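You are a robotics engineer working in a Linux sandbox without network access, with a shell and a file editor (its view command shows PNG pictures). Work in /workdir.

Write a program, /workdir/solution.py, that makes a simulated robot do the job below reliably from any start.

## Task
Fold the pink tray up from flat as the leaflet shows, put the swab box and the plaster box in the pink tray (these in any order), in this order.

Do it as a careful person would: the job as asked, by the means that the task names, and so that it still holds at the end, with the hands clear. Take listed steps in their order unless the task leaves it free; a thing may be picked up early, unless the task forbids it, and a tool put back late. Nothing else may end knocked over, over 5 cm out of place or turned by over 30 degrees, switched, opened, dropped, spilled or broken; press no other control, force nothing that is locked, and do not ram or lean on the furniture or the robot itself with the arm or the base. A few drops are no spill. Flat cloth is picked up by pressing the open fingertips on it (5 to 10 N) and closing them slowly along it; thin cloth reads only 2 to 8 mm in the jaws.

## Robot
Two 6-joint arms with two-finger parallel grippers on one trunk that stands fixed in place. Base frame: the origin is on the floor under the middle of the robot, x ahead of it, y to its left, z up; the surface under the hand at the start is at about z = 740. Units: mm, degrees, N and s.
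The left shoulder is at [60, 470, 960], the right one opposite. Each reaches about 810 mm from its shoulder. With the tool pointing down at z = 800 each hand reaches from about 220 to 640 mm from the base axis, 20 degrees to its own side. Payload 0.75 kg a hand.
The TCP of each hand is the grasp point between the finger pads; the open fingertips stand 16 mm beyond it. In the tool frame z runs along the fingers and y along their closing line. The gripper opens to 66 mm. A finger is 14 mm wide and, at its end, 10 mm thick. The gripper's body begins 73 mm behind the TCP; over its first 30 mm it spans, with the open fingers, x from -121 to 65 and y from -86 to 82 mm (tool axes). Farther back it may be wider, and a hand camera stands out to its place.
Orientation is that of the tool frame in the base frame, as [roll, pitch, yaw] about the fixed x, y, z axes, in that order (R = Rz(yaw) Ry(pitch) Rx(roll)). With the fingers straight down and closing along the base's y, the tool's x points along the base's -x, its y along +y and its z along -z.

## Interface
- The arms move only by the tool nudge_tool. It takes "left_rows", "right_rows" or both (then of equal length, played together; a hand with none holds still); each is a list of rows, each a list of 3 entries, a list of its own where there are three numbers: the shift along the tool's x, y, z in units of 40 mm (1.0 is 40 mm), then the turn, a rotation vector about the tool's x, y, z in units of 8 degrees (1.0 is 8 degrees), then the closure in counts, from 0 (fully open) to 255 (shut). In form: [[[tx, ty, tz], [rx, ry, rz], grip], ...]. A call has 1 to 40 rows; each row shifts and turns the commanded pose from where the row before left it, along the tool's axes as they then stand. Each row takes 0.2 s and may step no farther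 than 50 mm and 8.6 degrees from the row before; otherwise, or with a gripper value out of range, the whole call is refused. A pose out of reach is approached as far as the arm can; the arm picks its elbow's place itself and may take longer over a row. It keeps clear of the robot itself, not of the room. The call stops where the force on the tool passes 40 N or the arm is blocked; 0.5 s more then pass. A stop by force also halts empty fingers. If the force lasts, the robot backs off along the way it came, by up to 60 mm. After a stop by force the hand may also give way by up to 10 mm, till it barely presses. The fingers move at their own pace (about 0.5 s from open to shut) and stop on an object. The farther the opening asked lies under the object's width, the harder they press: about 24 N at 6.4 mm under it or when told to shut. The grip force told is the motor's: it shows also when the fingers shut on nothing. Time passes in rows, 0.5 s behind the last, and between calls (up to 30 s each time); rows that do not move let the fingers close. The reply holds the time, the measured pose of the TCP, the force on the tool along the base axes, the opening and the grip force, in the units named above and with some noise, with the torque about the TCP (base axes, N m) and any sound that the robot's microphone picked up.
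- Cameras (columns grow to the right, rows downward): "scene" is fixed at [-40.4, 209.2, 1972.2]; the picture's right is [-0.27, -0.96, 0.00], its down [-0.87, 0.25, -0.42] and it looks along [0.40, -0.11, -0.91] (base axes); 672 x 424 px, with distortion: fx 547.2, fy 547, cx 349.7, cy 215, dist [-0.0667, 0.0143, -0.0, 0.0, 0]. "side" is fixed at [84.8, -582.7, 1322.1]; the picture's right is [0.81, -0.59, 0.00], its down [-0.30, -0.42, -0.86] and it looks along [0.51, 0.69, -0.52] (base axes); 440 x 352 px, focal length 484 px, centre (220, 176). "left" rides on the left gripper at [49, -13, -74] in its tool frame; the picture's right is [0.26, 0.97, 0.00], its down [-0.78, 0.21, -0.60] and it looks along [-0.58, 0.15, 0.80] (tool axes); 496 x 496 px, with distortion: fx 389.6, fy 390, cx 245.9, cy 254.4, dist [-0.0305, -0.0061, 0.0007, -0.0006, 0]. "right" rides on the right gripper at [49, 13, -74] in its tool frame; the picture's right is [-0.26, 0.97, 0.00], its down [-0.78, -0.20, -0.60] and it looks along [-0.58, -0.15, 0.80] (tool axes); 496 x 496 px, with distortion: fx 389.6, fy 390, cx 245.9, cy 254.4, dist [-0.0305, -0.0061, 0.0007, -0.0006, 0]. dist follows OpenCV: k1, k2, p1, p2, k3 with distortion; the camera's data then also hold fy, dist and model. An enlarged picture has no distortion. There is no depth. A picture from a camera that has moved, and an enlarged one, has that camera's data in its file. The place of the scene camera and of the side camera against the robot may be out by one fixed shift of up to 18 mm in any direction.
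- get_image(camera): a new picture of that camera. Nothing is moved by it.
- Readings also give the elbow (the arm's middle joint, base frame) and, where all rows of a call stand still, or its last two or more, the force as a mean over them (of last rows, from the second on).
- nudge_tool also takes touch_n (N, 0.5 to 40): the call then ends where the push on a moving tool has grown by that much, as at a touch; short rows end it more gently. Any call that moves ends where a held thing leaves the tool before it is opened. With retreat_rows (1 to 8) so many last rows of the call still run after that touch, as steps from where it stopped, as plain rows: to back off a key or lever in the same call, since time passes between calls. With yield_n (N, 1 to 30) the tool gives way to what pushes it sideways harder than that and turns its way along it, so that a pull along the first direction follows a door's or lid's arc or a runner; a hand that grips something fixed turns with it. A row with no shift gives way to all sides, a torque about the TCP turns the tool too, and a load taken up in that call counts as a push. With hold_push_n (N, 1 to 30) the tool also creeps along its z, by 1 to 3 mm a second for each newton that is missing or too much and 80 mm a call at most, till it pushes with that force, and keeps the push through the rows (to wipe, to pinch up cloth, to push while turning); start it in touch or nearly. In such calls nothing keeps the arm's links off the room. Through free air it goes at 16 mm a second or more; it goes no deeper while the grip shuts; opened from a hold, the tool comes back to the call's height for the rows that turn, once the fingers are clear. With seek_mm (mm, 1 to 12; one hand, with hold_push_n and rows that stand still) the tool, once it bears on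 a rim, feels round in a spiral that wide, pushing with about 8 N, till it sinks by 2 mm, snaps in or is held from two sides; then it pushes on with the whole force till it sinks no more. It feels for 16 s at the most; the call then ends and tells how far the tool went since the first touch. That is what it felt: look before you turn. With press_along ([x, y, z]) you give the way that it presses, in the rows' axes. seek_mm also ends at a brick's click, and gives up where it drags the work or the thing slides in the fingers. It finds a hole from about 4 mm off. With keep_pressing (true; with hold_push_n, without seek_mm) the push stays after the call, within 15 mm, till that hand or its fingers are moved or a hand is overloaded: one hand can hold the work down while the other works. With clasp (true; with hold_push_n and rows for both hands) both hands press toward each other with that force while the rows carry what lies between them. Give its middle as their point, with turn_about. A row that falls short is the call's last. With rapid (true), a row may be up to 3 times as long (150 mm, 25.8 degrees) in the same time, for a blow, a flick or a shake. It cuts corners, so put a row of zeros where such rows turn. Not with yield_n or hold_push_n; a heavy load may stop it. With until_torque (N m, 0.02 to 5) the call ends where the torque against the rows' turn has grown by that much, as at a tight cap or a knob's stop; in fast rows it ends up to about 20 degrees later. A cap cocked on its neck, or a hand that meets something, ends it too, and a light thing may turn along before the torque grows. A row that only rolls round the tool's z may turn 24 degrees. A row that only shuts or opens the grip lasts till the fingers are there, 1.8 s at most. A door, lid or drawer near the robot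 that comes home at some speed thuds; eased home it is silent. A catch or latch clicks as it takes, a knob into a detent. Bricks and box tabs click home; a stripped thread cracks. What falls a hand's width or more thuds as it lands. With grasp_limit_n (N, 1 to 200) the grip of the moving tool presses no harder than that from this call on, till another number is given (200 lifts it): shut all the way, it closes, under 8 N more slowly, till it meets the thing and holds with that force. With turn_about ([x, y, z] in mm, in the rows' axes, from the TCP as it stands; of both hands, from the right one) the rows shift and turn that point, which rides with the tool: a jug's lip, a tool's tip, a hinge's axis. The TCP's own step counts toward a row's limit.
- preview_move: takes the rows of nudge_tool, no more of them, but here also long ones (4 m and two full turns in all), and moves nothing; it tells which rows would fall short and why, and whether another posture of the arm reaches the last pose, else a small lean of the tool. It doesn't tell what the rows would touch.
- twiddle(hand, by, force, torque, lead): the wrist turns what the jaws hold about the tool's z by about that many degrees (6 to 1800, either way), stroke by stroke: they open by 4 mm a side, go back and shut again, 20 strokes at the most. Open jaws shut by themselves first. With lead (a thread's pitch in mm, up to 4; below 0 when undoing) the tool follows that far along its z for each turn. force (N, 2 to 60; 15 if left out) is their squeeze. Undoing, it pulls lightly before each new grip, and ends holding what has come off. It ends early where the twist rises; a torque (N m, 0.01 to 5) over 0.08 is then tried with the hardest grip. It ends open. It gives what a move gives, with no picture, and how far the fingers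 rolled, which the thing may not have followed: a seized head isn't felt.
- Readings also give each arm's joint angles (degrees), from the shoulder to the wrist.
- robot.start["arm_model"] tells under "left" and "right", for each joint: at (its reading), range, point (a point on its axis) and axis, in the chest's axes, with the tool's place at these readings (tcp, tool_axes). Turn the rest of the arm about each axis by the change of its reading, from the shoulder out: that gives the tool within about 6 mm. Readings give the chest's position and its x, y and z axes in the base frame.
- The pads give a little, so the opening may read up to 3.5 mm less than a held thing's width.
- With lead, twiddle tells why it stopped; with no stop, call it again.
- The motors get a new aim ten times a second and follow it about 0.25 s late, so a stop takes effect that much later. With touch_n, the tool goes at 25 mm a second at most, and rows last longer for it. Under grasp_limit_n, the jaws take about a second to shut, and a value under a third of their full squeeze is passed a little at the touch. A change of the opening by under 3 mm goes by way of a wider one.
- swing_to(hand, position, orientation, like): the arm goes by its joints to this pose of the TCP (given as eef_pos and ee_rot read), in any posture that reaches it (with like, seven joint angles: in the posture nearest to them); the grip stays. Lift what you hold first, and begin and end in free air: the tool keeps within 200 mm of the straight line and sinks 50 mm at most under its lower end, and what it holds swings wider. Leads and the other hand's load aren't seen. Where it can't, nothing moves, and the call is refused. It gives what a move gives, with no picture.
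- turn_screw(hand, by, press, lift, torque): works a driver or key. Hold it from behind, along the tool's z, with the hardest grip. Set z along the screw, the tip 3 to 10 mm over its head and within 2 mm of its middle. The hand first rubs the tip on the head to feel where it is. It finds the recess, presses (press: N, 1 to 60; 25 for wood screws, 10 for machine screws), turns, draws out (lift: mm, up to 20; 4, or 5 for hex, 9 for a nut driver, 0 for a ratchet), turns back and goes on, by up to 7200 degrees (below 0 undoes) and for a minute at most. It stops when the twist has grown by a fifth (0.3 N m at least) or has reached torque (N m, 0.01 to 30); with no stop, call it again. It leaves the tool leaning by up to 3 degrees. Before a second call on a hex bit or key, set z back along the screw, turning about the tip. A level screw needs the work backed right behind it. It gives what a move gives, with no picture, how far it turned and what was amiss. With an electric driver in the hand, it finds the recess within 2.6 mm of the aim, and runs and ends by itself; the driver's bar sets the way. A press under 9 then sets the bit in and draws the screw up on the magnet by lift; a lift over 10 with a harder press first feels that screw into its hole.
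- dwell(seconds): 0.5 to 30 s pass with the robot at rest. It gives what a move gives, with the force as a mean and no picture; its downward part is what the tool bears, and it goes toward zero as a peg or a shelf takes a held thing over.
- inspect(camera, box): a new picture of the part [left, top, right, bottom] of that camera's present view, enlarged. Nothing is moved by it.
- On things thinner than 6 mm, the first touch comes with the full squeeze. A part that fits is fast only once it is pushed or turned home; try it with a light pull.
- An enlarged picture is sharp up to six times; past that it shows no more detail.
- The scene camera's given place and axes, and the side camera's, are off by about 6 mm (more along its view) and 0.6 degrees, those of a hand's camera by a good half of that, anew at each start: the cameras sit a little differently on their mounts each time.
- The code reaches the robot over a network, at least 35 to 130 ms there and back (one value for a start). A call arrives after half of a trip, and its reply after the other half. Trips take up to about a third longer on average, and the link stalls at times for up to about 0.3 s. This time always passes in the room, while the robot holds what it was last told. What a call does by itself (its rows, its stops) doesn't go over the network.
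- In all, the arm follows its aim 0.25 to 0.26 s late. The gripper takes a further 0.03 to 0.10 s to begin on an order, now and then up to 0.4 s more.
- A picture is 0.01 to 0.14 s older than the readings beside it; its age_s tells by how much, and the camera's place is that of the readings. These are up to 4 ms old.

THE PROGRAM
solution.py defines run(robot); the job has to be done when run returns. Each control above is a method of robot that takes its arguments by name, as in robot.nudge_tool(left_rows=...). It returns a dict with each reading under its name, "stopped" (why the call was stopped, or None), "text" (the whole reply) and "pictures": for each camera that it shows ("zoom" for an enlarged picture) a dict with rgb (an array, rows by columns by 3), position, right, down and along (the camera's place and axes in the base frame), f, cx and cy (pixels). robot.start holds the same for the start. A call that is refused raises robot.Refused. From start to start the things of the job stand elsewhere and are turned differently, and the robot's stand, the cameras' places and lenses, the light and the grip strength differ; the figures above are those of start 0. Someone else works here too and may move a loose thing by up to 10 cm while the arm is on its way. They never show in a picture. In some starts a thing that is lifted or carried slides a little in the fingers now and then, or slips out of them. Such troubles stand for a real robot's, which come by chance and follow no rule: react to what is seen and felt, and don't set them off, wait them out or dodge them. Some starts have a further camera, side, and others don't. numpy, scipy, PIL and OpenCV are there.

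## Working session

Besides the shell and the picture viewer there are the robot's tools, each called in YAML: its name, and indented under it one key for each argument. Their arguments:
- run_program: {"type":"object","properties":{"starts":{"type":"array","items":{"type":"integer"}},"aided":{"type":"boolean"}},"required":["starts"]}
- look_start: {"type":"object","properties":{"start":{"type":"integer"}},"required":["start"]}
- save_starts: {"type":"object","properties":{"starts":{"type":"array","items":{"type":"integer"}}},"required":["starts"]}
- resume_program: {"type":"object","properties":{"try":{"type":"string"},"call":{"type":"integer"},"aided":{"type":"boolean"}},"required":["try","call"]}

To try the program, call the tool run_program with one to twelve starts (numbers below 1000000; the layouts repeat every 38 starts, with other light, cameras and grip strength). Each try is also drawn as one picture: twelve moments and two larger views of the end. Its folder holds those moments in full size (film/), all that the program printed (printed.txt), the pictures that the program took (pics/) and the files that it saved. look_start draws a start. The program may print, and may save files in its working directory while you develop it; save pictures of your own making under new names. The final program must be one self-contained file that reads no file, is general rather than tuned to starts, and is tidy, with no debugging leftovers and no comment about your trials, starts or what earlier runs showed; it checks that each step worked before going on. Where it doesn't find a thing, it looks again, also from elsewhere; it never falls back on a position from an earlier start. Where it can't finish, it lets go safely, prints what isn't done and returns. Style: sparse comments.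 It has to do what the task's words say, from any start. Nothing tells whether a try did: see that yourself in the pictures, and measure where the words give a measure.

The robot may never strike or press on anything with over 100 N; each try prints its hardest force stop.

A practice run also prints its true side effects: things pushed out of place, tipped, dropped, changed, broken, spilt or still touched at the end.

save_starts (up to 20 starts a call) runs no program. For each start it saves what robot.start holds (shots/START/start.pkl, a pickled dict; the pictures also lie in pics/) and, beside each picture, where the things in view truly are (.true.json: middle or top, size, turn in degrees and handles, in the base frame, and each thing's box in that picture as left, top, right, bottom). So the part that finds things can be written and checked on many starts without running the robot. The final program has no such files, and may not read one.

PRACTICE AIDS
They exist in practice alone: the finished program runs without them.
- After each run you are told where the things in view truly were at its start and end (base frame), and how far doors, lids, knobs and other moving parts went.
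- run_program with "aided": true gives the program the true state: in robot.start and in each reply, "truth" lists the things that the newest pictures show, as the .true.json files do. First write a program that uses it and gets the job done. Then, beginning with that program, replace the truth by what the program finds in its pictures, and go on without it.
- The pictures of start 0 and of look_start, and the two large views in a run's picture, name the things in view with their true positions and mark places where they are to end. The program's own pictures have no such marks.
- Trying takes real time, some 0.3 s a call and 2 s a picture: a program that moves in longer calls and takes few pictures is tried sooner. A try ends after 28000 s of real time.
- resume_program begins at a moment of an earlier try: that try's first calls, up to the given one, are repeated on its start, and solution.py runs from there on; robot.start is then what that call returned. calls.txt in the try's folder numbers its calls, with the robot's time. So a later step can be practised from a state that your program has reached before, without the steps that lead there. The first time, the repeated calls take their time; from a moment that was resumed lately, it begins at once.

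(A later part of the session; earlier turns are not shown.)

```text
truly, at the start (base frame, mm): pink tray middle [353.0, 67.0, 741.0], turned 59.0 degrees; swab box middle [557.0, 129.0, 758.0], turned 161.0 degrees; pink tray inside top [349.0, 69.0, 742.0], turned 59.0 degrees; plaster box middle [488.0, -118.0, 758.0], turned -97.0 degrees; pink tray right wall top middle [426.0, 187.0, 741.0], turned to 0.0 degrees (shut 90.0, open 0.0); pink tray right inner wall middle [439.0, 209.0, 741.0], turned to 0.0 degrees (shut 90.0, open 0.0); pink tray right outer wall middle [412.0, 165.0, 741.0], turned to 0.0 degrees (shut 90.0, open 0.0); pink tray right back ear middle [341.0, 209.0, 741.0], turned to 0.0 degrees (shut 90.0, open 0.0); sale burst middle [479.0, 425.0, 812.0], turned -90.0 degrees; pink tray right front ear middle [483.0, 123.0, 741.0], turned to 0.0 degrees (shut 90.0, open 0.0); pink tray left front ear middle [364.0, -74.0, 741.0], turned to 0.0 degrees (shut 90.0, open 0.0); pink tray back wall middle [280.0, 111.0, 741.0], turned to -0.0 degrees (shut 90.0, open 0.0); pink tray left inner wall middle [267.0, -74.0, 741.0], turned to 0.0 degrees (shut 90.0, open 0.0); pink tray left wall top middle [280.0, -53.0, 741.0], turned to 0.0 degrees (shut 90.0, open 0.0); pink tray left outer wall middle [294.0, -31.0, 741.0], turned to 0.0 degrees (shut 90.0, open 0.0); pink tray front wall middle [425.0, 24.0, 741.0], turned to 0.0 degrees (shut 90.0, open 0.0)
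truly, at the end (base frame, mm): pink tray middle [406.0, 48.0, 741.0], turned 85.0 degrees; swab box middle [412.0, 81.0, 760.0], turned -95.0 degrees; pink tray inside top [402.0, 48.0, 742.0], turned 85.0 degrees; plaster box middle [407.0, 8.0, 760.0], turned 85.0 degrees; figure two tile middle [286.0, 453.0, 776.0], turned -90.0 degrees; yellow lane ticket middle [287.0, -402.0, 766.0], turned -90.0 degrees; black lane ticket middle [287.0, -477.0, 766.0], turned -90.0 degrees; figure seven tile middle [286.0, 520.0, 776.0], turned -90.0 degrees; yellow travel pack middle [422.0, -435.0, 776.0], turned -85.0 degrees; sale burst middle [479.0, 425.0, 812.0], turned -90.0 degrees; black travel pack middle [427.0, -320.0, 776.0], turned 94.0 degrees; figure zero tile middle [286.0, 587.0, 776.0], turned -90.0 degrees; blue travel pack middle [527.0, -435.0, 776.0], turned -94.0 degrees; white travel pack middle [532.0, -320.0, 776.0], turned -87.0 degrees; figure rail middle [392.0, 620.0, 759.0], turned -88.0 degrees; pink tray right back ear middle [377.0, 139.0, 764.0], turned to 89.5 degrees (shut 90.0, open 0.0)
truly, parts that move: pink tray right wall top turns from 90 (shut) to 0 (open) degrees: 0 at the start, -0.2 to 101.4 on the way, 89.2 at the end; pink tray right inner wall turns from 90 (shut) to 0 (open) degrees: 0 at the start, 0 to 108.1 on the way, 90.1 at the end; pink tray right outer wall turns from 90 (shut) to 0 (open) degrees: 0 at the start, 0 to 90.6 on the way, 89.4 at the end; pink tray right back ear turns from 90 (shut) to 0 (open) degrees: 0 at the start, -75.2 to 169.8 on the way, 89.5 at the end; pink tray right front ear turns from 90 (shut) to 0 (open) degrees: 0 at the start, -72.4 to 172 on the way, 89.5 at the end; pink tray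 left front ear turns from 90 (shut) to 0 (open) degrees: 0 at the start, -72.4 to 170.6 on the way, 89.5 at the end; pink tray back wall turns from 90 (shut) to 0 (open) degrees: -0 at the start, -0 to 163.4 on the way, 87.9 at the end; pink tray left inner wall turns from 90 (shut) to 0 (open) degrees: 0 at the start, -0.4 to 108.8 on the way, 90.5 at the end

start 26: the program ran to its end; ended at 1057 s after 405 calls; force stops 0; side effects: none; picture: runs/064_start26/film.png
truly, at the start (base frame, mm): pink tray middle [366.0, 109.0, 741.0], turned -53.0 degrees; swab box middle [545.0, 125.0, 758.0], turned -59.0 degrees; pink tray inside top [370.0, 111.0, 742.0], turned -53.0 degrees; plaster box middle [507.0, -159.0, 758.0], turned -20.0 degrees; sale burst middle [479.0, 425.0, 812.0], turned -90.0 degrees; pink tray left back ear middle [364.0, 250.0, 741.0], turned to 0.0 degrees (shut 90.0, open 0.0); pink tray back wall middle [434.0, 160.0, 741.0], turned to -0.0 degrees (shut 90.0, open 0.0); pink tray right front ear middle [369.0, -33.0, 741.0], turned to 0.0 degrees (shut 90.0, open 0.0); pink tray left outer wall middle [298.0, 200.0, 741.0], turned to 0.0 degrees (shut 90.0, open 0.0); pink tray left wall top middle [282.0, 221.0, 741.0], turned to 0.0 degrees (shut 90.0, open 0.0); pink tray left inner wall middle [267.0, 241.0, 741.0], turned to 0.0 degrees (shut 90.0, open 0.0); pink tray right wall top middle [451.0, -3.0, 741.0], turned to 0.0 degrees (shut 90.0, open 0.0); pink tray right inner wall middle [466.0, -24.0, 741.0], turned to 0.0 degrees (shut 90.0, open 0.0); pink tray right outer wall middle [435.0, 17.0, 741.0], turned to 0.0 degrees (shut 90.0, open 0.0); pink tray front wall middle [299.0, 58.0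, 741.0], turned to 0.0 degrees (shut 90.0, open 0.0); figure two tile middle [286.0, 453.0, 776.0], turned -90.0 degrees
truly, at the end (base frame, mm): pink tray middle [415.0, 58.0, 741.0], turned -93.0 degrees; swab box middle [419.0, 97.0, 760.0], turned -94.0 degrees; pink tray inside top [419.0, 57.0, 742.0], turned -93.0 degrees; plaster box middle [413.0, 20.0, 760.0], turned -93.0 degrees; yellow lane ticket middle [287.0, -402.0, 766.0], turned -90.0 degrees; figure two tile middle [286.0, 453.0, 776.0], turned -90.0 degrees; black lane ticket middle [287.0, -477.0, 766.0], turned -90.0 degrees; yellow travel pack middle [422.0, -435.0, 776.0], turned -85.0 degrees; figure seven tile middle [286.0, 520.0, 776.0], turned -90.0 degrees; sale burst middle [479.0, 425.0, 812.0], turned -90.0 degrees; black travel pack middle [427.0, -320.0, 776.0], turned 94.0 degrees; figure zero tile middle [286.0, 587.0, 776.0], turned -90.0 degrees; blue travel pack middle [527.0, -435.0, 776.0], turned -94.0 degrees; white travel pack middle [532.0, -320.0, 776.0], turned -87.0 degrees; figure rail middle [392.0, 620.0, 759.0], turned -88.0 degrees; pink tray left front ear middle [385.0, 148.0, 764.0], turned to 89.5 degrees (shut 90.0, open 0.0)
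truly, parts that move: pink tray left back ear turns from 90 (shut) to 0 (open) degrees: 0 at the start, -72.1 to 168.7 on the way, 89.5 at the end; pink tray back wall turns from 90 (shut) to 0 (open) degrees: -0 at the start, -0 to 162.1 on the way, 87.4 at the end; pink tray right front ear turns from 90 (shut) to 0 (open) degrees: 0 at the start, -74.2 to 163.7 on the way, 89.5 at the end; pink tray left outer wall turns from 90 (shut) to 0 (open) degrees: 0 at the start, 0 to 90.5 on the way, 89.4 at the end; pink tray left wall top turns from 90 (shut) to 0 (open) degrees: 0 at the start, 0 to 103.5 on the way, 87.7 at the end; pink tray left inner wall turns from 90 (shut) to 0 (open) degrees: 0 at the start, 0 to 107.7 on the way, 91.7 at the end; pink tray right wall top turns from 90 (shut) to 0 (open) degrees: 0 at the start, 0 to 103.5 on the way, 88 at the end; pink tray right inner wall turns from 90 (shut) to 0 (open) degrees: 0 at the start, -1.3 to 107.4 on the way, 92.4 at the end

start 27: the program ran to its end; ended at 920 s after 329 calls; force stops 0; side effects: none; picture: runs/064_start27/film.png
truly, at the start (base frame, mm): pink tray middle [382.0, 91.0, 741.0], turned -83.0 degrees; swab box middle [536.0, 254.0, 758.0], turned 89.0 degrees; pink tray inside top [386.0, 92.0, 742.0], turned -83.0 degrees; plaster box middle [570.0, 6.0, 758.0], turned -3.0 degrees; pink tray right front ear middle [314.0, -34.0, 741.0], turned to 0.0 degrees (shut 90.0, open 0.0); pink tray right inner wall middle [403.0, -73.0, 741.0], turned to 0.0 degrees (shut 90.0, open 0.0); pink tray right wall top middle [400.0, -48.0, 741.0], turned to 0.0 degrees (shut 90.0, open 0.0); pink tray right outer wall middle [396.0, -22.0, 741.0],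 turned to 0.0 degrees (shut 90.0, open 0.0); pink tray right back ear middle [479.0, -12.0, 741.0], turned to 0.0 degrees (shut 90.0, open 0.0); pink tray front wall middle [298.0, 80.0, 741.0], turned to 0.0 degrees (shut 90.0, open 0.0); pink tray left wall top middle [364.0, 230.0, 741.0], turned to 0.0 degrees (shut 90.0, open 0.0); pink tray left outer wall middle [367.0, 205.0, 741.0], turned to 0.0 degrees (shut 90.0, open 0.0); pink tray left inner wall middle [360.0, 256.0, 741.0], turned to 0.0 degrees (shut 90.0, open 0.0); pink tray left front ear middle [285.0, 195.0, 741.0], turned to 0.0 degrees (shut 90.0, open 0.0); sale burst middle [480.0, 425.0, 812.0], turned -90.0 degrees; pink tray left back ear middle [449.0, 216.0, 741.0], turned to 0.0 degrees (shut 90.0, open 0.0)
truly, at the end (base frame, mm): pink tray middle [397.0, 59.0, 741.0], turned -90.0 degrees; swab box middle [398.0, 100.0, 760.0], turned 90.0 degrees; pink tray inside top [401.0, 59.0, 742.0], turned -90.0 degrees; plaster box middle [398.0, 29.0, 760.0], turned -89.0 degrees; yellow lane ticket middle [287.0, -402.0, 766.0], turned -90.0 degrees; black lane ticket middle [287.0, -478.0, 766.0], turned -90.0 degrees; yellow travel pack middle [422.0, -435.0, 776.0], turned -85.0 degrees; sale burst middle [480.0, 425.0, 812.0], turned -90.0 degrees; black travel pack middle [427.0, -320.0, 776.0], turned 94.0 degrees; blue travel pack middle [527.0, -435.0, 776.0], turned -94.0 degrees; pink tray left front ear middle [361.0, 147.0, 764.0], turned to 89.5 degrees (shut 90.0, open 0.0); pink tray left wall top middle [397.0, 147.0, 788.0], turned to 87.6 degrees (shut 90.0, open 0.0); figure rail middle [392.0, 620.0, 759.0], turned -88.0 degrees; white travel pack middle [532.0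, -320.0, 776.0], turned -87.0 degrees; pink tray left outer wall middle [397.0, 150.0, 765.0], turned to 89.4 degrees (shut 90.0, open 0.0); pink tray left inner wall middle [397.0, 145.0, 765.0], turned to 91.9 degrees (shut 90.0, open 0.0)
truly, parts that move: pink tray right front ear turns from 90 (shut) to 0 (open) degrees: 0 at the start, -74 to 162.3 on the way, 89.5 at the end; pink tray right inner wall turns from 90 (shut) to 0 (open) degrees: 0 at the start, -0.1 to 104 on the way, 92.3 at the end; pink tray right wall top turns from 90 (shut) to 0 (open) degrees: 0 at the start, 0 to 104 on the way, 88 at the end; pink tray right outer wall turns from 90 (shut) to 0 (open) degrees: 0 at the start, 0 to 90.6 on the way, 89.4 at the end; pink tray right back ear turns from 90 (shut) to 0 (open) degrees: 0 at the start, -72.8 to 169.6 on the way, 89.5 at the end; pink tray front wall turns from 90 (shut) to 0 (open) degrees: 0 at the start, 0 to 162.9 on the way, 87.2 at the end; pink tray left wall top turns from 90 (shut) to 0 (open) degrees: 0 at the start, 0 to 103.5 on the way, 87.6 at the end; pink tray left outer wall turns from 90 (shut) to 0 (open) degrees: 0 at the start, 0 to 90.6 on the way, 89.4 at the end

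start 35: the program ran to its end; ended at 973 s after 353 calls; force stops 1, the hardest at 40 N; side effects: none; picture: runs/064_start35/film.png
truly, at the start (base frame, mm): pink tray middle [347.0, 49.0, 741.0], turned -86.0 degrees; swab box middle [551.0, 192.0, 758.0], turned -23.0 degrees; pink tray inside top [351.0, 49.0, 742.0], turned -86.0 degrees; plaster box middle [548.0, -106.0, 758.0], turned -126.0 degrees; pink tray left outer wall middle [340.0, 163.0, 741.0], turned to 0.0 degrees (shut 90.0, open 0.0); pink tray left back ear middle [423.0, 169.0, 741.0], turned to 0.0 degrees (shut 90.0, open 0.0); pink tray left wall top middle [339.0, 189.0, 741.0], turned to 0.0 degrees (shut 90.0, open 0.0); pink tray left inner wall middle [337.0, 214.0, 741.0], turned to 0.0 degrees (shut 90.0, open 0.0); pink tray left front ear middle [257.0, 158.0, 741.0], turned to 0.0 degrees (shut 90.0, open 0.0); pink tray back wall middle [432.0, 54.0, 741.0], turned to -0.0 degrees (shut 90.0, open 0.0); pink tray front wall middle [263.0, 43.0, 741.0], turned to 0.0 degrees (shut 90.0, open 0.0); sale burst middle [480.0, 425.0, 812.0], turned -90.0 degrees; pink tray right front ear middle [272.0, -71.0, 741.0], turned to 0.0 degrees (shut 90.0, open 0.0); pink tray right outer wall middle [354.0, -66.0, 741.0], turned to 0.0 degrees (shut 90.0, open 0.0); pink tray right wall top middle [356.0, -91.0, 741.0], turned to 0.0 degrees (shut 90.0, open 0.0); pink tray right inner wall middle [358.0, -117.0, 741.0], turned to 0.0 degrees (shut 90.0, open 0.0)
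truly, at the end (base frame, mm): pink tray middle [397.0, 50.0, 741.0], turned -91.0 degrees; swab box middle [398.0, 88.0, 760.0], turned -91.0 degrees; pink tray inside top [401.0, 50.0, 742.0], turned -91.0 degrees; plaster box middle [396.0, 11.0, 760.0], turned -92.0 degrees; yellow lane ticket middle [287.0, -402.0, 766.0], turned -90.0 degrees; black lane ticket middle [287.0, -478.0, 766.0], turned -90.0 degrees; figure seven tile middle [287.0, 519.0, 776.0], turned -90.0 degrees; yellow travel pack middle [422.0, -435.0, 776.0], turned -85.0 degrees; sale burst middle [480.0, 425.0, 812.0], turned -90.0 degrees; black travel pack middle [427.0, -320.0, 776.0], turned 94.0 degrees; blue travel pack middle [527.0, -435.0, 776.0], turned -94.0 degrees; figure rail middle [392.0, 620.0, 759.0], turned -88.0 degrees; pink tray left front ear middle [363.0, 139.0, 764.0], turned to 89.5 degrees (shut 90.0, open 0.0); pink tray left wall top middle [398.0, 139.0, 788.0], turned to 88.5 degrees (shut 90.0, open 0.0); white travel pack middle [532.0, -320.0, 776.0], turned -87.0 degrees; pink tray left outer wall middle [398.0, 141.0, 765.0], turned to 89.4 degrees (shut 90.0, open 0.0)
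truly, parts that move: pink tray left outer wall turns from 90 (shut) to 0 (open) degrees: 0 at the start, 0 to 90.5 on the way, 89.4 at the end; pink tray left back ear turns from 90 (shut) to 0 (open) degrees: 0 at the start, -72.2 to 171.7 on the way, 89.5 at the end; pink tray left wall top turns from 90 (shut) to 0 (open) degrees: 0 at the start, 0 to 103.5 on the way, 88.5 at the end; pink tray left inner wall turns from 90 (shut) to 0 (open) degrees: 0 at the start, -1.6 to 106.8 on the way, 91.1 at the end; pink tray left front ear turns from 90 (shut) to 0 (open) degrees: 0 at the start, -74.9 to 166.4 on the way, 89.5 at the end; pink tray back wall turns from 90 (shut) to 0 (open) degrees: -0 at the start, -0 to 162.1 on the way, 87.5 at the end; pink tray front wall turns from 90 (shut) to 0 (open) degrees: 0 at the start, 0 to 163.3 on the way, 87.7 at the end; pink tray right front ear turns from 90 (shut) to 0 (open) degrees: 0 at the start, -74.9 to 164.1 on the way, 89.5 at the end

start 144: the program ran to its end; ended at 1535 s after 597 calls; force stops 1, the hardest at 40 N; side effects: none; picture: runs/064_start144/film.png
truly, at the start (base frame, mm): pink tray middle [363.0, 93.0, 741.0], turned -67.0 degrees; swab box middle [560.0, 295.0, 758.0], turned 131.0 degrees; pink tray inside top [366.0, 94.0, 742.0], turned -67.0 degrees; plaster box middle [458.0, -156.0, 758.0], turned 21.0 degrees; pink tray right front ear middle [332.0, -46.0, 741.0], turned to 0.0 degrees (shut 90.0, open 0.0); pink tray left outer wall middle [318.0, 198.0, 741.0], turned to 0.0 degrees (shut 90.0, open 0.0); pink tray left back ear middle [394.0, 231.0, 741.0], turned to 0.0 degrees (shut 90.0, open 0.0); pink tray left wall top middle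 [307.0, 222.0, 741.0], turned to 0.0 degrees (shut 90.0, open 0.0); pink tray left inner wall middle [297.0, 245.0, 741.0], turned to 0.0 degrees (shut 90.0, open 0.0); pink tray front wall middle [285.0, 59.0, 741.0], turned to 0.0 degrees (shut 90.0, open 0.0); sale burst middle [480.0, 425.0, 812.0], turned -90.0 degrees; pink tray right outer wall middle [408.0, -13.0, 741.0], turned to 0.0 degrees (shut 90.0, open 0.0); pink tray right wall top middle [418.0, -36.0, 741.0], turned to 0.0 degrees (shut 90.0, open 0.0); pink tray right inner wall middle [428.0, -60.0, 741.0], turned to 0.0 degrees (shut 90.0, open 0.0); pink tray back wall middle [440.0, 126.0, 741.0], turned to -0.0 degrees (shut 90.0, open 0.0); pink tray left front ear middle [241.0, 166.0, 741.0], turned to 0.0 degrees (shut 90.0, open 0.0)
truly, at the end (base frame, mm): pink tray middle [420.0, 48.0, 741.0], turned -97.0 degrees; swab box middle [560.0, 295.0, 758.0], turned 131.0 degrees; pink tray inside top [424.0, 48.0, 742.0], turned -97.0 degrees; plaster box middle [522.0, -177.0, 758.0], turned 23.0 degrees; figure two tile middle [287.0, 452.0, 776.0], turned -90.0 degrees; yellow lane ticket middle [287.0, -402.0, 766.0], turned -90.0 degrees; figure seven tile middle [287.0, 519.0, 776.0], turned -90.0 degrees; black lane ticket middle [287.0, -478.0, 766.0], turned -90.0 degrees; yellow travel pack middle [422.0, -435.0, 776.0], turned -85.0 degrees; sale burst middle [480.0, 425.0, 812.0], turned -90.0 degrees; black travel pack middle [427.0, -320.0, 776.0], turned 94.0 degrees; figure zero tile middle [287.0, 587.0, 776.0], turned -90.0 degrees; blue travel pack middle [527.0, -435.0, 776.0], turned -94.0 degrees; figure rail middle [392.0, 620.0, 759.0], turned -88.0 degrees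; white travel pack middle [532.0, -320.0, 776.0], turned -87.0 degrees; pink tray left wall top middle [435.0, 167.0, 781.0], turned to 28.9 degrees (shut 90.0, open 0.0)
truly, parts that move: pink tray right front ear turns from 90 (shut) to 0 (open) degrees: 0 at the start, -75.1 to 167.9 on the way, 87.2 at the end; pink tray left outer wall turns from 90 (shut) to 0 (open) degrees: 0 at the start, 0 to 90.9 on the way, 52.4 at the end; pink tray left back ear turns from 90 (shut) to 0 (open) degrees: 0 at the start, -71.7 to 171.3 on the way, 87.6 at the end; pink tray left wall top turns from 90 (shut) to 0 (open) degrees: 0 at the start, -1.5 to 55.1 on the way, 28.9 at the end; pink tray left inner wall turns from 90 (shut) to 0 (open) degrees: 0 at the start, 0 to 142.5 on the way, 80 at the end; pink tray front wall turns from 90 (shut) to 0 (open) degrees: 0 at the start, 0 to 163.3 on the way, 85.1 at the end; pink tray right outer wall turns from 90 (shut) to 0 (open) degrees: 0 at the start, 0 to 1 on the way, 0.4 at the end; pink tray right wall top turns from 90 (shut) to 0 (open) degrees: 0 at the start, 0 to 1 on the way, 0.2 at the end

start 145: the program ran to its end; ended at 1486 s after 547 calls; force stops 7, the hardest at 40 N; side effects: none; picture: runs/064_start145/film.png
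truly, at the start (base frame, mm): pink tray middle [437.0, 82.0, 741.0], turned -96.0 degrees; swab box middle [598.0, 88.0, 758.0], turned 51.0 degrees; pink tray inside top [441.0, 82.0, 742.0], turned -96.0 degrees; plaster box middle [597.0, -104.0, 758.0], turned 86.0 degrees; pink tray left front ear middle [367.0, 206.0, 741.0], turned to 0.0 degrees (shut 90.0, open 0.0); pink tray left wall top middle [452.0, 222.0, 741.0], turned to 0.0 degrees (shut 90.0, open 0.0); pink tray left outer wall middle [449.0, 196.0, 741.0], turned to 0.0 degrees (shut 90.0, open 0.0); pink tray left inner wall middle [455.0, 247.0, 741.0], turned to 0.0 degrees (shut 90.0, open 0.0); pink tray front wall middle [353.0, 92.0, 741.0], turned to 0.0 degrees (shut 90.0, open 0.0); pink tray right inner wall middle [419.0, -82.0, 741.0], turned to 0.0 degrees (shut 90.0, open 0.0); pink tray right front ear middle [342.0, -23.0, 741.0], turned to 0.0 degrees (shut 90.0, open 0.0); pink tray right wall top middle [421.0, -57.0, 741.0], turned to 0.0 degrees (shut 90.0, open 0.0); black travel pack middle [477.0, -270.0, 776.0], turned 94.0 degrees; pink tray left back ear middle [532.0, 188.0, 741.0], turned to 0.0 degrees (shut 90.0, open 0.0); pink tray right outer wall middle [424.0, -31.0, 741.0], turned to 0.0 degrees (shut 90.0, open 0.0); yellow lane ticket middle [337.0, -353.0, 766.0], turned -90.0 degrees
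truly, at the end (base frame, mm): pink tray middle [388.0, 71.0, 741.0], turned -95.0 degrees; swab box middle [598.0, 88.0, 758.0], turned 51.0 degrees; pink tray inside top [392.0, 70.0, 742.0], turned -95.0 degrees; plaster box middle [597.0, -104.0, 758.0], turned 86.0 degrees; black lane ticket middle [337.0, -428.0, 766.0], turned -90.0 degrees; yellow lane ticket middle [337.0, -353.0, 766.0], turned -90.0 degrees; figure two tile middle [337.0, 502.0, 776.0], turned -90.0 degrees; yellow travel pack middle [472.0, -385.0, 776.0], turned -85.0 degrees; sale burst middle [530.0, 475.0, 812.0], turned -90.0 degrees; black travel pack middle [477.0, -270.0, 776.0], turned 94.0 degrees; pink tray left wall top middle [399.0, 189.0, 781.0], turned to 29.0 degrees (shut 90.0, open 0.0); pink tray left inner wall middle [397.0, 168.0, 791.0], turned to 78.9 degrees (shut 90.0, open 0.0); pink tray left front ear middle [359.0, 163.0, 766.0], turned to 87.3 degrees (shut 90.0, open 0.0); pink tray left outer wall middle [398.0, 175.0, 760.0], turned to 53.5 degrees (shut 90.0, open 0.0); pink tray left back ear middle [433.0, 157.0, 766.0], turned to 87.2 degrees (shut 90.0, open 0.0); blue travel pack middle [577.0, -385.0, 776.0], turned -94.0 degrees
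truly, parts that move: pink tray left front ear turns from 90 (shut) to 0 (open) degrees: 0 at the start, -75.4 to 171.6 on the way, 87.3 at the end; pink tray left wall top turns from 90 (shut) to 0 (open) degrees: 0 at the start, -1.4 to 55.7 on the way, 29 at the end; pink tray left outer wall turns from 90 (shut) to 0 (open) degrees: 0 at the start, -0.1 to 91.4 on the way, 53.5 at the end; pink tray left inner wall turns from 90 (shut) to 0 (open) degrees: 0 at the start, 0 to 141 on the way, 78.9 at the end; pink tray front wall turns from 90 (shut) to 0 (open) degrees: 0 at the start, 0 to 163.4 on the way, 83.4 at the end; pink tray right inner wall turns from 90 (shut) to 0 (open) degrees: 0 at the start, -0.3 to 0.1 on the way, -0.3 at the end; pink tray right front ear turns from 90 (shut) to 0 (open) degrees: 0 at the start, -75.4 to 165.6 on the way, 81.1 at the end; pink tray right wall top turns from 90 (shut) to 0 (open) degrees: 0 at the start, -0.3 to 1.3 on the way, -0.2 at the end

start 184: the program ran to its end; ended at 1111 s after 431 calls; force stops 2, the hardest at 43 N; side effects: none; picture: runs/064_start184/film.png
truly, at the start (base frame, mm): pink tray middle [401.0, 155.0, 741.0], turned -117.0 degrees; swab box middle [551.0, 65.0, 758.0], turned 0.0 degrees; pink tray inside top [404.0, 153.0, 742.0], turned -117.0 degrees; plaster box middle [506.0, -156.0, 758.0], turned 109.0 degrees; pink tray right inner wall middle [326.0, 7.0, 741.0], turned to 0.0 degrees (shut 90.0, open 0.0); pink tray right wall top middle [338.0, 29.0, 741.0], turned to 0.0 degrees (shut 90.0, open 0.0); pink tray right back ear middle [423.0, 15.0, 741.0], turned to 0.0 degrees (shut 90.0, open 0.0); sale burst middle [480.0, 425.0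, 812.0], turned -90.0 degrees; pink tray left outer wall middle [452.0, 257.0, 741.0], turned to 0.0 degrees (shut 90.0, open 0.0); pink tray right outer wall middle [349.0, 52.0, 741.0], turned to 0.0 degrees (shut 90.0, open 0.0); pink tray left front ear middle [378.0, 295.0, 741.0], turned to 0.0 degrees (shut 90.0, open 0.0); pink tray front wall middle [325.0, 193.0, 741.0], turned to 0.0 degrees (shut 90.0, open 0.0); pink tray left wall top middle [463.0, 280.0, 741.0], turned to 0.0 degrees (shut 90.0, open 0.0); pink tray left inner wall middle [475.0, 303.0, 741.0], turned to 0.0 degrees (shut 90.0, open 0.0); pink tray left back ear middle [526.0, 220.0, 741.0], turned to 0.0 degrees (shut 90.0, open 0.0); black travel pack middle [427.0, -320.0, 776.0], turned 94.0 degrees
truly, at the end (base frame, mm): pink tray middle [414.0, 43.0, 741.0], turned -97.0 degrees; swab box middle [427.0, 75.0, 760.0], turned 86.0 degrees; pink tray inside top [418.0, 43.0, 742.0], turned -97.0 degrees; plaster box middle [413.0, 1.0, 760.0], turned 85.0 degrees; figure two tile middle [287.0, 452.0, 776.0], turned -90.0 degrees; yellow lane ticket middle [287.0, -402.0, 766.0], turned -90.0 degrees; black lane ticket middle [287.0, -478.0, 766.0], turned -90.0 degrees; figure seven tile middle [287.0, 519.0, 776.0], turned -90.0 degrees; yellow travel pack middle [422.0, -435.0, 776.0], turned -85.0 degrees; sale burst middle [480.0, 425.0, 812.0], turned -90.0 degrees; black travel pack middle [427.0, -320.0, 776.0], turned 94.0 degrees; blue travel pack middle [527.0, -435.0, 776.0], turned -94.0 degrees; figure rail middle [392.0, 620.0, 759.0], turned -88.0 degrees; white travel pack middle [532.0, -320.0, 776.0], turned -87.0 degrees; pink tray left front ear middle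 [389.0, 135.0, 765.0], turned to 89.5 degrees (shut 90.0, open 0.0); pink tray left wall top middle [424.0, 131.0, 788.0], turned to 87.2 degrees (shut 90.0, open 0.0)
truly, parts that move: pink tray right inner wall turns from 90 (shut) to 0 (open) degrees: 0 at the start, -1.4 to 107.1 on the way, 92.1 at the end; pink tray right wall top turns from 90 (shut) to 0 (open) degrees: 0 at the start, 0 to 103.3 on the way, 88.4 at the end; pink tray right back ear turns from 90 (shut) to 0 (open) degrees: 0 at the start, -73 to 172 on the way, 89.5 at the end; pink tray left outer wall turns from 90 (shut) to 0 (open) degrees: 0 at the start, 0 to 90.7 on the way, 89.4 at the end; pink tray right outer wall turns from 90 (shut) to 0 (open) degrees: 0 at the start, -0.1 to 90.5 on the way, 89.4 at the end; pink tray left front ear turns from 90 (shut) to 0 (open) degrees: 0 at the start, -43.6 to 169.4 on the way, 89.5 at the end; pink tray front wall turns from 90 (shut) to 0 (open) degrees: 0 at the start, 0 to 151.4 on the way, 86.2 at the end; pink tray left wall top turns from 90 (shut) to 0 (open) degrees: 0 at the start, -0.1 to 103.5 on the way, 87.2 at the end

start 223: the program ran to its end; ended at 992 s after 366 calls; force stops 0; side effects: none; picture: runs/064_start223/film.png
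truly, at the start (base frame, mm): pink tray middle [403.0, 104.0, 741.0], turned -97.0 degrees; swab box middle [553.0, 305.0, 758.0], turned -5.0 degrees; pink tray inside top [407.0, 104.0, 742.0], turned -97.0 degrees; plaster box middle [484.0, -65.0, 759.0], turned -176.0 degrees; figure zero tile middle [286.0, 687.0, 776.0], turned -90.0 degrees; figure seven tile middle [286.0, 620.0, 776.0], turned -90.0 degrees; figure rail middle [392.0, 720.0, 759.0], turned -88.0 degrees; pink tray right front ear middle [306.0, 1.0, 741.0], turned to 0.0 degrees (shut 90.0, open 0.0); pink tray right inner wall middle [382.0, -60.0, 741.0], turned to 0.0 degrees (shut 90.0, open 0.0); pink tray right wall top middle [385.0, -35.0, 741.0], turned to 0.0 degrees (shut 90.0, open 0.0); pink tray right outer wall middle [389.0, -9.0, 741.0], turned to 0.0 degrees (shut 90.0, open 0.0); pink tray front wall middle [319.0, 115.0, 741.0], turned to -0.0 degrees (shut 90.0, open 0.0); black travel pack middle [427.0, -220.0, 776.0], turned 94.0 degrees; sign foot middle [507.0, 720.0, 754.0], turned -90.0 degrees; pink tray right back ear middle [471.0, -21.0, 741.0], turned to -0.0 degrees (shut 90.0, open 0.0); sale burst middle [479.0, 525.0, 812.0], turned -90.0 degrees
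truly, at the end (base frame, mm): pink tray middle [399.0, 83.0, 741.0], turned -92.0 degrees; swab box middle [395.0, 123.0, 760.0], turned 88.0 degrees; pink tray inside top [403.0, 83.0, 742.0], turned -92.0 degrees; plaster box middle [400.0, 50.0, 760.0], turned 88.0 degrees; black lane ticket middle [287.0, -377.0, 766.0], turned -90.0 degrees; yellow lane ticket middle [287.0, -302.0, 766.0], turned -90.0 degrees; yellow travel pack middle [422.0, -335.0, 776.0], turned -85.0 degrees; sale burst middle [479.0, 525.0, 812.0], turned -90.0 degrees; black travel pack middle [427.0, -220.0, 776.0], turned 94.0 degrees; blue travel pack middle [527.0, -335.0, 776.0], turned -94.0 degrees; pink tray left front ear middle [367.0, 173.0, 764.0], turned to 89.5 degrees (shut 90.0, open 0.0); pink tray left wall top middle [402.0, 172.0, 788.0], turned to 89.6 degrees (shut 90.0, open 0.0); pink tray left outer wall middle [402.0, 174.0, 765.0], turned to 89.4 degrees (shut 90.0, open 0.0); pink tray left inner wall middle [402.0, 169.0, 765.0], turned to 89.9 degrees (shut 90.0, open 0.0); pink tray left back ear middle [437.0, 170.0, 764.0], turned to 89.5 degrees (shut 90.0, open 0.0); white travel pack middle [532.0, -220.0, 776.0], turned -87.0 degrees
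truly, parts that move: pink tray right front ear turns from 90 (shut) to 0 (open) degrees: 0 at the start, -75 to 166.2 on the way, 89.5 at the end; pink tray right inner wall turns from 90 (shut) to 0 (open) degrees: 0 at the start, -0.8 to 107.3 on the way, 91.4 at the end; pink tray right wall top turns from 90 (shut) to 0 (open) degrees: 0 at the start, 0 to 102.5 on the way, 88.9 at the end; pink tray right outer wall turns from 90 (shut) to 0 (open) degrees: 0 at the start, 0 to 90.5 on the way, 89.4 at the end; pink tray front wall turns from 90 (shut) to 0 (open) degrees: -0 at the start, -0 to 163.3 on the way, 88 at the end; pink tray right back ear turns from 90 (shut) to 0 (open) degrees: -0 at the start, -73.6 to 168.4 on the way, 89.5 at the end; pink tray left front ear turns from 90 (shut) to 0 (open) degrees: 0 at the start, -75 to 170.5 on the way, 89.5 at the end; pink tray left inner wall turns from 90 (shut) to 0 (open) degrees: -0 at the start, -1.3 to 107.6 on the way, 89.9 at the end

start 224: the program ran to its end; ended at 1169 s after 453 calls; force stops 2, the hardest at 43 N; side effects: none; picture: runs/064_start224/film.png
truly, at the start (base frame, mm): pink tray middle [354.0, -38.0, 741.0], turned 72.0 degrees; swab box middle [515.0, 249.0, 758.0], turned 131.0 degrees; pink tray inside top [350.0, -36.0, 742.0], turned 72.0 degrees; plaster box middle [562.0, 6.0, 758.0], turned 167.0 degrees; pink tray right back ear middle [310.0, 97.0, 741.0], turned to 0.0 degrees (shut 90.0, open 0.0); pink tray right inner wall middle [404.0, 120.0, 741.0], turned to 0.0 degrees (shut 90.0, open 0.0); black lane ticket middle [287.0, -478.0, 766.0], turned -90.0 degrees; pink tray right wall top middle [397.0, 96.0, 741.0],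 turned to 0.0 degrees (shut 90.0, open 0.0); pink tray right outer wall middle [389.0, 71.0, 741.0], turned to 0.0 degrees (shut 90.0, open 0.0); yellow travel pack middle [422.0, -435.0, 776.0], turned -85.0 degrees; sale burst middle [480.0, 425.0, 812.0], turned -90.0 degrees; pink tray back wall middle [273.0, -12.0, 741.0], turned to -0.0 degrees (shut 90.0, open 0.0); pink tray right front ear middle [468.0, 47.0, 741.0], turned to 0.0 degrees (shut 90.0, open 0.0); figure two tile middle [287.0, 452.0, 776.0], turned -90.0 degrees; yellow lane ticket middle [287.0, -402.0, 766.0], turned -90.0 degrees; blue travel pack middle [527.0, -435.0, 776.0], turned -94.0 degrees
truly, at the end (base frame, mm): pink tray middle [402.0, 46.0, 741.0], turned 88.0 degrees; swab box middle [404.0, 92.0, 760.0], turned 86.0 degrees; pink tray inside top [398.0, 46.0, 742.0], turned 88.0 degrees; plaster box middle [401.0, 14.0, 760.0], turned 88.0 degrees; yellow lane ticket middle [287.0, -402.0, 766.0], turned -90.0 degrees; black lane ticket middle [287.0, -478.0, 766.0], turned -90.0 degrees; yellow travel pack middle [422.0, -435.0, 776.0], turned -85.0 degrees; sale burst middle [480.0, 425.0, 812.0], turned -90.0 degrees; black travel pack middle [427.0, -320.0, 776.0], turned 94.0 degrees; blue travel pack middle [527.0, -435.0, 776.0], turned -94.0 degrees; figure rail middle [392.0, 620.0, 759.0], turned -88.0 degrees; pink tray right back ear middle [369.0, 135.0, 764.0], turned to 89.5 degrees (shut 90.0, open 0.0); pink tray right wall top middle [404.0, 134.0, 788.0], turned to 87.9 degrees (shut 90.0, open 0.0); white travel pack middle [532.0, -320.0, 776.0], turned -87.0 degrees; pink tray right outer wall middle [404.0, 137.0, 765.0], turned to 89.4 degrees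 (shut 90.0, open 0.0); pink tray right inner wall middle [404.0, 132.0, 765.0], turned to 91.7 degrees (shut 90.0, open 0.0)
truly, parts that move: pink tray right back ear turns from 90 (shut) to 0 (open) degrees: 0 at the start, -72.4 to 167.2 on the way, 89.5 at the end; pink tray right inner wall turns from 90 (shut) to 0 (open) degrees: 0 at the start, -1.4 to 106.9 on the way, 91.7 at the end; pink tray right wall top turns from 90 (shut) to 0 (open) degrees: 0 at the start, 0 to 104 on the way, 87.9 at the end; pink tray right outer wall turns from 90 (shut) to 0 (open) degrees: 0 at the start, 0 to 90.6 on the way, 89.4 at the end; pink tray back wall turns from 90 (shut) to 0 (open) degrees: -0 at the start, -0 to 163.4 on the way, 88.7 at the end; pink tray right front ear turns from 90 (shut) to 0 (open) degrees: 0 at the start, -72.9 to 168.2 on the way, 89.5 at the end; pink tray left inner wall turns from 90 (shut) to 0 (open) degrees: 0 at the start, -0.2 to 107.3 on the way, 92.5 at the end; pink tray left wall top turns from 90 (shut) to 0 (open) degrees: 0 at the start, 0 to 103.6 on the way, 87.9 at the end
```

```bash
cd /workdir && python3 tools/brief.py 064; grep -E "middle|MOVED" runs/064*/log.txt | cut -c10-150
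```

```text
## 21: bench [378 -28 -90] right  slide_box(swab R 0) drag() lift_wall(R -1 12 BW^58) fold_wall(R -1) lift_wall(R 1 4 FW^64) fold_wall(R 1) ears straighten(R) lift_flap(R 9 LOW^29 LWT^30 LIW^14) <243 click, click> roll_flap(R LOW^90 LWT^104 LIW^108)@227 lift_flap(L 9 ROW^22 RWT^39 RIW^14) <280 click, click> roll_flap(L ROW^90 RWT^102 RIW^108)@264 pack(plaster R 1 0 38) pack(swab L 1 35 -35) {The tray is folded and holds both boxes.} {END calls 330 t858 real 1330 cpu 77 clicks 4}
## 23: bench [381 105 -90] left  drag() slide_box(plaster L 1) lift_wall(L -1 12 FW^16) slide_box(swab L 0) lift_wall(L -1 10 FW^67) fold_wall(L -1) lift_wall(L 1 4 BW^72) fold_wall(L 1) ears straighten(L) lift_flap(L 9 LWT^15 LIW^15) lift_flap(L 7 LOW^27 LWT^34 LIW^14) <275 stopped in row 4 (left hand): the held t> <284 click, click> roll_flap(L LOW^91 LWT^104 LIW^107)@263 lift_flap(R 9 ROW^22 RWT^36 RIW^15) roll_flap(R ROW^90 RWT^101 RIW^106)@305 seat_tabs(R 86 0 14) seat_tabs(R 84 30 18) seat_tabs(R 84 -30 18) seat_tabs(R 82 0 24) seat_tabs(R 88 0 24) {The tabs of one side were not heard to click home.} pack(swab L -1 0 -38) slide_box(plaster L 0) pack(plaster L 1 20 37) {The tray is folded and holds both boxes.} {END calls 438 t1240 real 1858 cpu 130 clicks 2}
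## 24: bench [391 18 -90] left  slide_box(swab L 1) drag() lift_wall(L -1 12 FW^66) fold_wall(L -1) lift_wall(L 1 4 BW^67) fold_wall(L 1) ears straighten(L) lift_flap(L 9 LOW^25 LWT^38 LIW^15) <224 stopped in row 4 (left hand): the held t> <228 click, click> roll_flap(L LOW^90 LWT^104 LIW^104)@211 lift_flap(R 9 ROW^23 RWT^33 RIW^14) <265 click, click> roll_flap(R ROW^90 RWT^103 RIW^108)@249 pack(plaster R 1 0 38) pack(swab L -1 5 -36) {The tray is folded and holds both boxes.} {END calls 315 t857 real 1337 cpu 75 clicks 4}
## 25: bench [375 29 -90] left  slide_box(swab L 0) slide_box(plaster R 0) drag() drag() lift_wall(L -1 12 BW^66) fold_wall(L -1) lift_wall(L 1 4 FW^60) fold_wall(L 1) ears straighten(L) lift_flap(L 9 RWT^15 RIW^23) lift_flap(L 7 ROW^26 RWT^18 RIW^40) <285 stopped in row 4 (left hand): the held t> <293 click, click> roll_flap(L ROW^91 RWT^101 RIW^108)@272 lift_flap(R 9 LOW^24 LWT^37 LIW^14) <334 click, click> roll_flap(R LOW^90 LWT^102 LIW^109)@314 pack(swab L 1 0 -38) pack(plaster R -1 0 39) {The tray is folded and holds both boxes.} {END calls 384 t985 real 1528 cpu 86 clicks 4}
## 26: bench [364 52 -90] left  slide_box(plaster R 0) drag() slide_box(swab L 1) lift_wall(L -1 12 FW^15) lift_wall(L -1 10 FW^60) fold_wall(L -1) lift_wall(L 1 4 BW^67) fold_wall(L 1) ears straighten(L) lift_flap(L 9 LWT^18 LIW^21) lift_flap(L 7 LOW^26 LWT^28 LIW^25) slide_box(swab L 0) <313 click, click> roll_flap(L LOW^90 LWT^104 LIW^108)@293 lift_flap(R 9 ROW^20 RWT^39 RIW^14) <347 stopped in row 4 (right hand): the held > <355 click, click> roll_flap(R ROW^90 RWT^103 RIW^107)@334 pack(swab L -1 0 -38) pack(plaster R -1 10 38) {The tray is folded and holds both boxes.} {END calls 405 t1057 real 1659 cpu 105 clicks 4}
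## 27: bench [387 42 -90] left  drag() lift_wall(L -1 12 FW^61) fold_wall(L -1) lift_wall(L 1 4 BW^70) fold_wall(L 1) ears straighten(L) lift_flap(L 9 LOW^26 LWT^34 LIW^15) <218 click, click> roll_flap(L LOW^91 LWT^104 LIW^108)@198 lift_flap(R 9 ROW^21 RWT^39 RIW^14) <255 click, click> roll_flap(R ROW^91 RWT^104 RIW^104)@239 pack(swab L -1 0 -38) slide_box(plaster L 0) pack(plaster R -1 35 35) {The tray is folded and holds both boxes.} {END calls 329 t920 real 1412 cpu 102 clicks 4}
## 35: bench [402 43 -90] left  slide_box(plaster R 0) drag() lift_wall(L -1 12 FW^19) lift_wall(L -1 10 FW^70) fold_wall(L -1) <136 FORCE r> lift_wall(L 1 4 BW^14) lift_wall(L 1 6 BW^69) fold_wall(L 1) ears straighten(L) lift_flap(L 9 LWT^13 LIW^12) lift_flap(L 7 LOW^29 LWT^31 LIW^14) <266 click, click> roll_flap(L LOW^90 LWT^104 LIW^107)@250 lift_flap(R 9 ROW^22 RWT^37 RIW^14) <303 click, click> roll_flap(R ROW^90 RWT^104 RIW^107)@287 pack(swab L -1 0 -38) pack(plaster R 1 5 36) {The tray is folded and holds both boxes.} {END calls 353 t973 real 1525 cpu 81 clicks 4}
## 144: bench [371 17 -90] left  slide_box(plaster R 1) drag() <109 FORCE r> lift_wall(L -1 12 FAILED)@105 lift_wall(L -1 10 FW^63) fold_wall(L -1) lift_wall(L 1 4 BW^68) fold_wall(L 1) ears straighten(L) lift_flap(L 9 LOW^21 LWT^15 LIW^40) {roll_flap: FORCED 3} roll_flap(L FAILED LOW^91 LWT^15 LIW^136)@267 slide_box(plaster R 0) close_flap(L) close_flap(L) <370 stopped in row 4 (left hand): the held t> close_flap(L) close_flap(L) close_flap(L) close_flap(L) close_flap(L) close_flap(L) close_flap(L) close_flap(L) {Stopped because a side does not close. Not done: folding the tray, packing the swab box, packing the plaster box.} {END calls 597 t1530 real 2560 cpu 158 clicks 0}
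## 145: bench [383 63 -90] left  drag() drag() lift_wall(L -1 12 FW^19) fold_wall(L -1) lift_wall(L 1 4 BW^68) fold_wall(L 1) ears straighten(L) lift_flap(L 9 LOW^22 LWT^15 LIW^40) {roll_flap: FORCED 3} roll_flap(L FAILED LOW^91 LWT^18 LIW^135)@215 close_flap(L) close_flap(L) close_flap(L) close_flap(L) close_flap(L) close_flap(L) <399 FORCE r> <402 FORCE r> <404 FORCE l> drag(FAILED LIW^88)@393 <416 FORCE r> <419 FORCE r> <421 FORCE l> drag(FAILED)@411 <436 FORCE r> drag() close_flap(L) close_flap(L) close_flap(L) close_flap(L) {Stopped because a side does not close. Not done: folding the tray, packing the swab box, packing the plaster box.} {END calls 547 t1484 real 2404 cpu 105 clicks 0}
## 184: bench [373 25 -90] left  drag() slide_box(swab L 1) drag() slide_box(plaster R 0) lift_wall(L -1 12 FW^49) lift_wall(L -1 10 FW^67) <181 FORCE l> fold_wall(L -1 FAILED FW^151)@175 <197 FORCE r> lift_wall(L 1 4) lift_wall(L 1 6 BW^13) lift_wall(L 1 3 BW^67) fold_wall(L 1) ears straighten(L) lift_flap(L 9 LOW^26 LWT^36 LIW^14) {roll_flap: FORCED 4} roll_flap(L FAILED LOW^91 LWT^104 LIW^53)@311 <344 click, click> close_flap(L) lift_flap(R 9 ROW^19 RWT^43 RIW^14) <381 click, click> roll_flap(R ROW^90 RWT^103 RIW^107)@365 pack(plaster R -1 0 38) pack(swab L 1 30 -37) {The tray is folded and holds both boxes.} {END calls 431 t1111 real 1777 cpu 109 clicks 4}
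## 223: bench [391 70 -90] left  slide_box(plaster R 1) drag() lift_wall(L -1 12 FW^15) lift_wall(L -1 10 FW^71) fold_wall(L -1) lift_wall(L 1 4 BW^69) fold_wall(L 1) ears straighten(L) lift_flap(L 9 LOW^26 LWT^36 LIW^15) <255 click, click> roll_flap(L LOW^90 LWT^104 LIW^108)@235 lift_flap(R 9 ROW^20 RWT^40 RIW^14) <289 stopped in row 4 (right hand): the held > <297 click, click> roll_flap(R ROW^90 RWT^102 RIW^107)@276 {pack: FORCED drop} pack(swab L -1 0 -38 FAILED)@309 pack(swab L -1 0 -38) pack(plaster R -1 20 35) {The tray is folded and holds both boxes.} {END calls 366 t992 real 1568 cpu 83 clicks 4}
## 224: bench [397 47 -90] left  drag() drag() lift_wall(L -1 12 BW^12) lift_wall(L -1 10 BW^65) slide_box(swab L 1) slide_box(plaster L 0) <166 FORCE l> fold_wall(L -1 FAILED BW^149)@159 slide_box(swab L 0) fold_wall(L -1) <210 FORCE r> lift_wall(L 1 4) lift_wall(L 1 6 FW^60) fold_wall(L 1) ears straighten(L) lift_flap(L 9 ROW^28 RWT^31 RIW^14) <327 click, click> roll_flap(L ROW^91 RWT^104 RIW^107)@311 lift_flap(R 9 LOW^19 LWT^40 LIW^14) <364 click, click> roll_flap(R LOW^90 LWT^104 LIW^107)@348 {pack: FORCED drop} pack(swab L 1 0 -38 FAILED)@376 pack(swab L -1 0 -38) slide_box(plaster L 0) pack(plaster R -1 35 36) {The tray is folded and holds both boxes.} {END calls 453 t1169 real 1858 cpu 122 clicks 4}
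start144/log.txt:    MOVED {'tray': np.float64(0.99), 'swab box': np.float64(0.89), 'plaster box': np.float64(0.08)}
start144/log.txt:    MOVED {'tray': np.float64(0.98), 'swab box': np.float64(0.89), 'plaster box': np.float64(0.06)}
start144/log.txt:    MOVED {'tray': np.float64(0.98), 'swab box': np.float64(0.89), 'plaster box': np.float64(0.36)}
start144/log.txt:    MOVED {'tray': np.float64(0.97), 'swab box': np.float64(0.89), 'plaster box': np.float64(0.09)}
start144/log.txt:    MOVED {'tray': np.float64(0.98), 'swab box': np.float64(0.89), 'plaster box': np.float64(0.08)}
start144/log.txt:    MOVED {'tray': np.float64(0.98), 'swab box': np.float64(0.89), 'plaster box': np.float64(0.07)}
start144/log.txt:    MOVED {'tray': np.float64(0.98), 'swab box': np.float64(0.9), 'plaster box': np.float64(0.1)}
start144/log.txt:    MOVED {'tray': np.float64(0.98), 'swab box': np.float64(0.89), 'plaster box': np.float64(0.08)}
start144/log.txt:    MOVED {'tray': np.float64(0.98), 'swab box': np.float64(0.89), 'plaster box': np.float64(0.07)}
start144/log.txt:    MOVED {'tray': np.float64(0.98), 'swab box': np.float64(0.89), 'plaster box': np.float64(0.08)}
start144/log.txt:    MOVED {'tray': np.float64(0.98), 'swab box': np.float64(0.91), 'plaster box': np.float64(-0.04)}
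start144/log.txt:    MOVED {'tray': np.float64(0.98), 'swab box': np.float64(0.89), 'plaster box': np.float64(-0.04)}
start144/log.txt:    MOVED {'tray': np.float64(0.98), 'swab box': np.float64(0.89), 'plaster box': np.float64(-0.03)}
start144/log.txt:    MOVED {'tray': np.float64(0.98), 'swab box': np.float64(0.92), 'plaster box': np.float64(-0.05)}
start144/log.txt:    MOVED {'tray': np.float64(0.98), 'swab box': np.float64(0.93), 'plaster box': np.float64(-0.03)}
start144/log.txt:    MOVED {'tray': np.float64(0.98), 'swab box': np.float64(0.93), 'plaster box': np.float64(-0.03)}
start144/log.txt:    MOVED {'tray': np.float64(0.98), 'swab box': np.float64(0.93), 'plaster box': np.float64(-0.04)}
start144/log.txt:    MOVED {'tray': np.float64(0.98), 'swab box': np.float64(0.93), 'plaster box': np.float64(-0.05)}
start144/log.txt:    MOVED {'tray': np.float64(0.98), 'swab box': np.float64(0.89), 'plaster box': np.float64(-0.05)}
start144/log.txt:    MOVED {'tray': np.float64(0.97), 'swab box': np.float64(0.89), 'plaster box': np.float64(-0.04)}
start184/log.txt:    middle plaster box [411 4 5] true [414 -2 760 86 0] fit [410 1 86 54 86 36]
start184/log.txt:    middle swab box [422 79 31] true [427 75 760 86 0] fit [423 79 86 54 86 36]
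start184/log.txt:    middle plaster box [413 11 -1] true [413 1 760 85 0] fit [410 4 85 54 86 36]
start21/log.txt:    middle plaster box [398 -74 26] true [401 -70 760 91 0] fit [401 -76 91 54 86 36]
start21/log.txt:    middle swab box [387 2 32] true [390 4 760 91 0] fit [388 3 -89 54 86 36]
start21/log.txt:    middle plaster box [397 -68 28] true [399 -66 760 90 0] fit [399 -71 89 54 86 36]
start223/log.txt:    middle swab box [386 155 60] true [378 157 807 89 2] fit [397 142 88 54 86 36]
start223/log.txt:    middle swab box [401 124 32] true [396 125 760 88 0] fit [397 123 88 36 86 54]
start223/log.txt:    middle swab box [401 122 33] true [395 123 760 88 0] fit [398 121 89 36 86 54]
start223/log.txt:    middle plaster box [407 47 25] true [400 50 760 88 0] fit [403 49 88 36 86 54]
start224/log.txt:    middle swab box [406 132 67] true [385 118 807 86 2] fit [418 142 86 54 86 36]
start224/log.txt:    middle swab box [426 95 32] true [405 84 760 84 0] fit [427 101 -96 54 86 36]
start224/log.txt:    middle swab box [426 95 32] true [405 84 760 84 0] fit [427 101 -96 54 86 36]
start224/log.txt:    middle swab box [424 104 33] true [404 92 760 86 0] fit [428 106 88 54 86 36]
start224/log.txt:    middle plaster box [423 25 26] true [401 14 760 88 0] fit [423 24 89 54 86 36]
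start23/log.txt:    middle swab box [407 152 24] true [411 135 760 88 0] fit [408 152 88 54 86 36]
start23/log.txt:    middle swab box [407 152 24] true [411 135 760 88 0] fit [408 152 88 54 86 36]
start23/log.txt:    middle swab box [406 146 32] true [411 130 760 87 0] fit [408 147 88 54 86 36]
start23/log.txt:    middle plaster box [408 80 30] true [415 62 760 88 0] fit [413 78 88 54 86 36]
start24/log.txt:    middle plaster box [396 -8 6] true [389 9 760 86 0] fit [399 -9 87 54 86 36]
start24/log.txt:    middle swab box [401 65 31] true [393 83 760 85 0] fit [402 65 84 54 86 36]
start24/log.txt:    middle plaster box [400 -7 -7] true [389 9 760 86 0] fit [399 -8 87 54 86 36]
start25/log.txt:    middle swab box [402 74 28] true [412 83 760 85 0] fit [406 73 86 54 86 36]
start25/log.txt:    middle swab box [401 72 34] true [412 81 760 85 0] fit [406 72 85 54 86 36]
start25/log.txt:    middle plaster box [397 -1 29] true [407 8 760 85 0] fit [399 -2 86 54 86 36]
start26/log.txt:    middle swab box [398 107 23] true [420 99 760 86 0] fit [401 107 86 54 86 36]
start26/log.txt:    middle swab box [397 105 23] true [419 97 760 86 0] fit [401 104 87 54 86 36]
start26/log.txt:    middle plaster box [388 28 32] true [413 20 760 87 0] fit [393 25 87 54 86 36]
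start27/log.txt:    middle swab box [408 108 31] true [398 102 760 90 0] fit [415 110 90 54 86 36]
start27/log.txt:    middle swab box [408 108 31] true [398 102 760 90 0] fit [415 110 90 54 86 36]
start27/log.txt:    middle swab box [408 105 30] true [398 100 760 90 0] fit [414 107 -90 54 86 36]
start27/log.txt:    middle plaster box [409 34 -1] true [398 29 760 91 0] fit [408 33 90 54 86 36]
start35/log.txt:    middle swab box [419 96 32] true [396 88 760 89 0] fit [420 98 89 54 86 36]
start35/log.txt:    middle swab box [421 96 32] true [398 88 760 89 0] fit [422 96 89 54 86 36]
start35/log.txt:    middle plaster box [421 18 18] true [396 11 760 88 0] fit [423 18 88 54 86 36]
```

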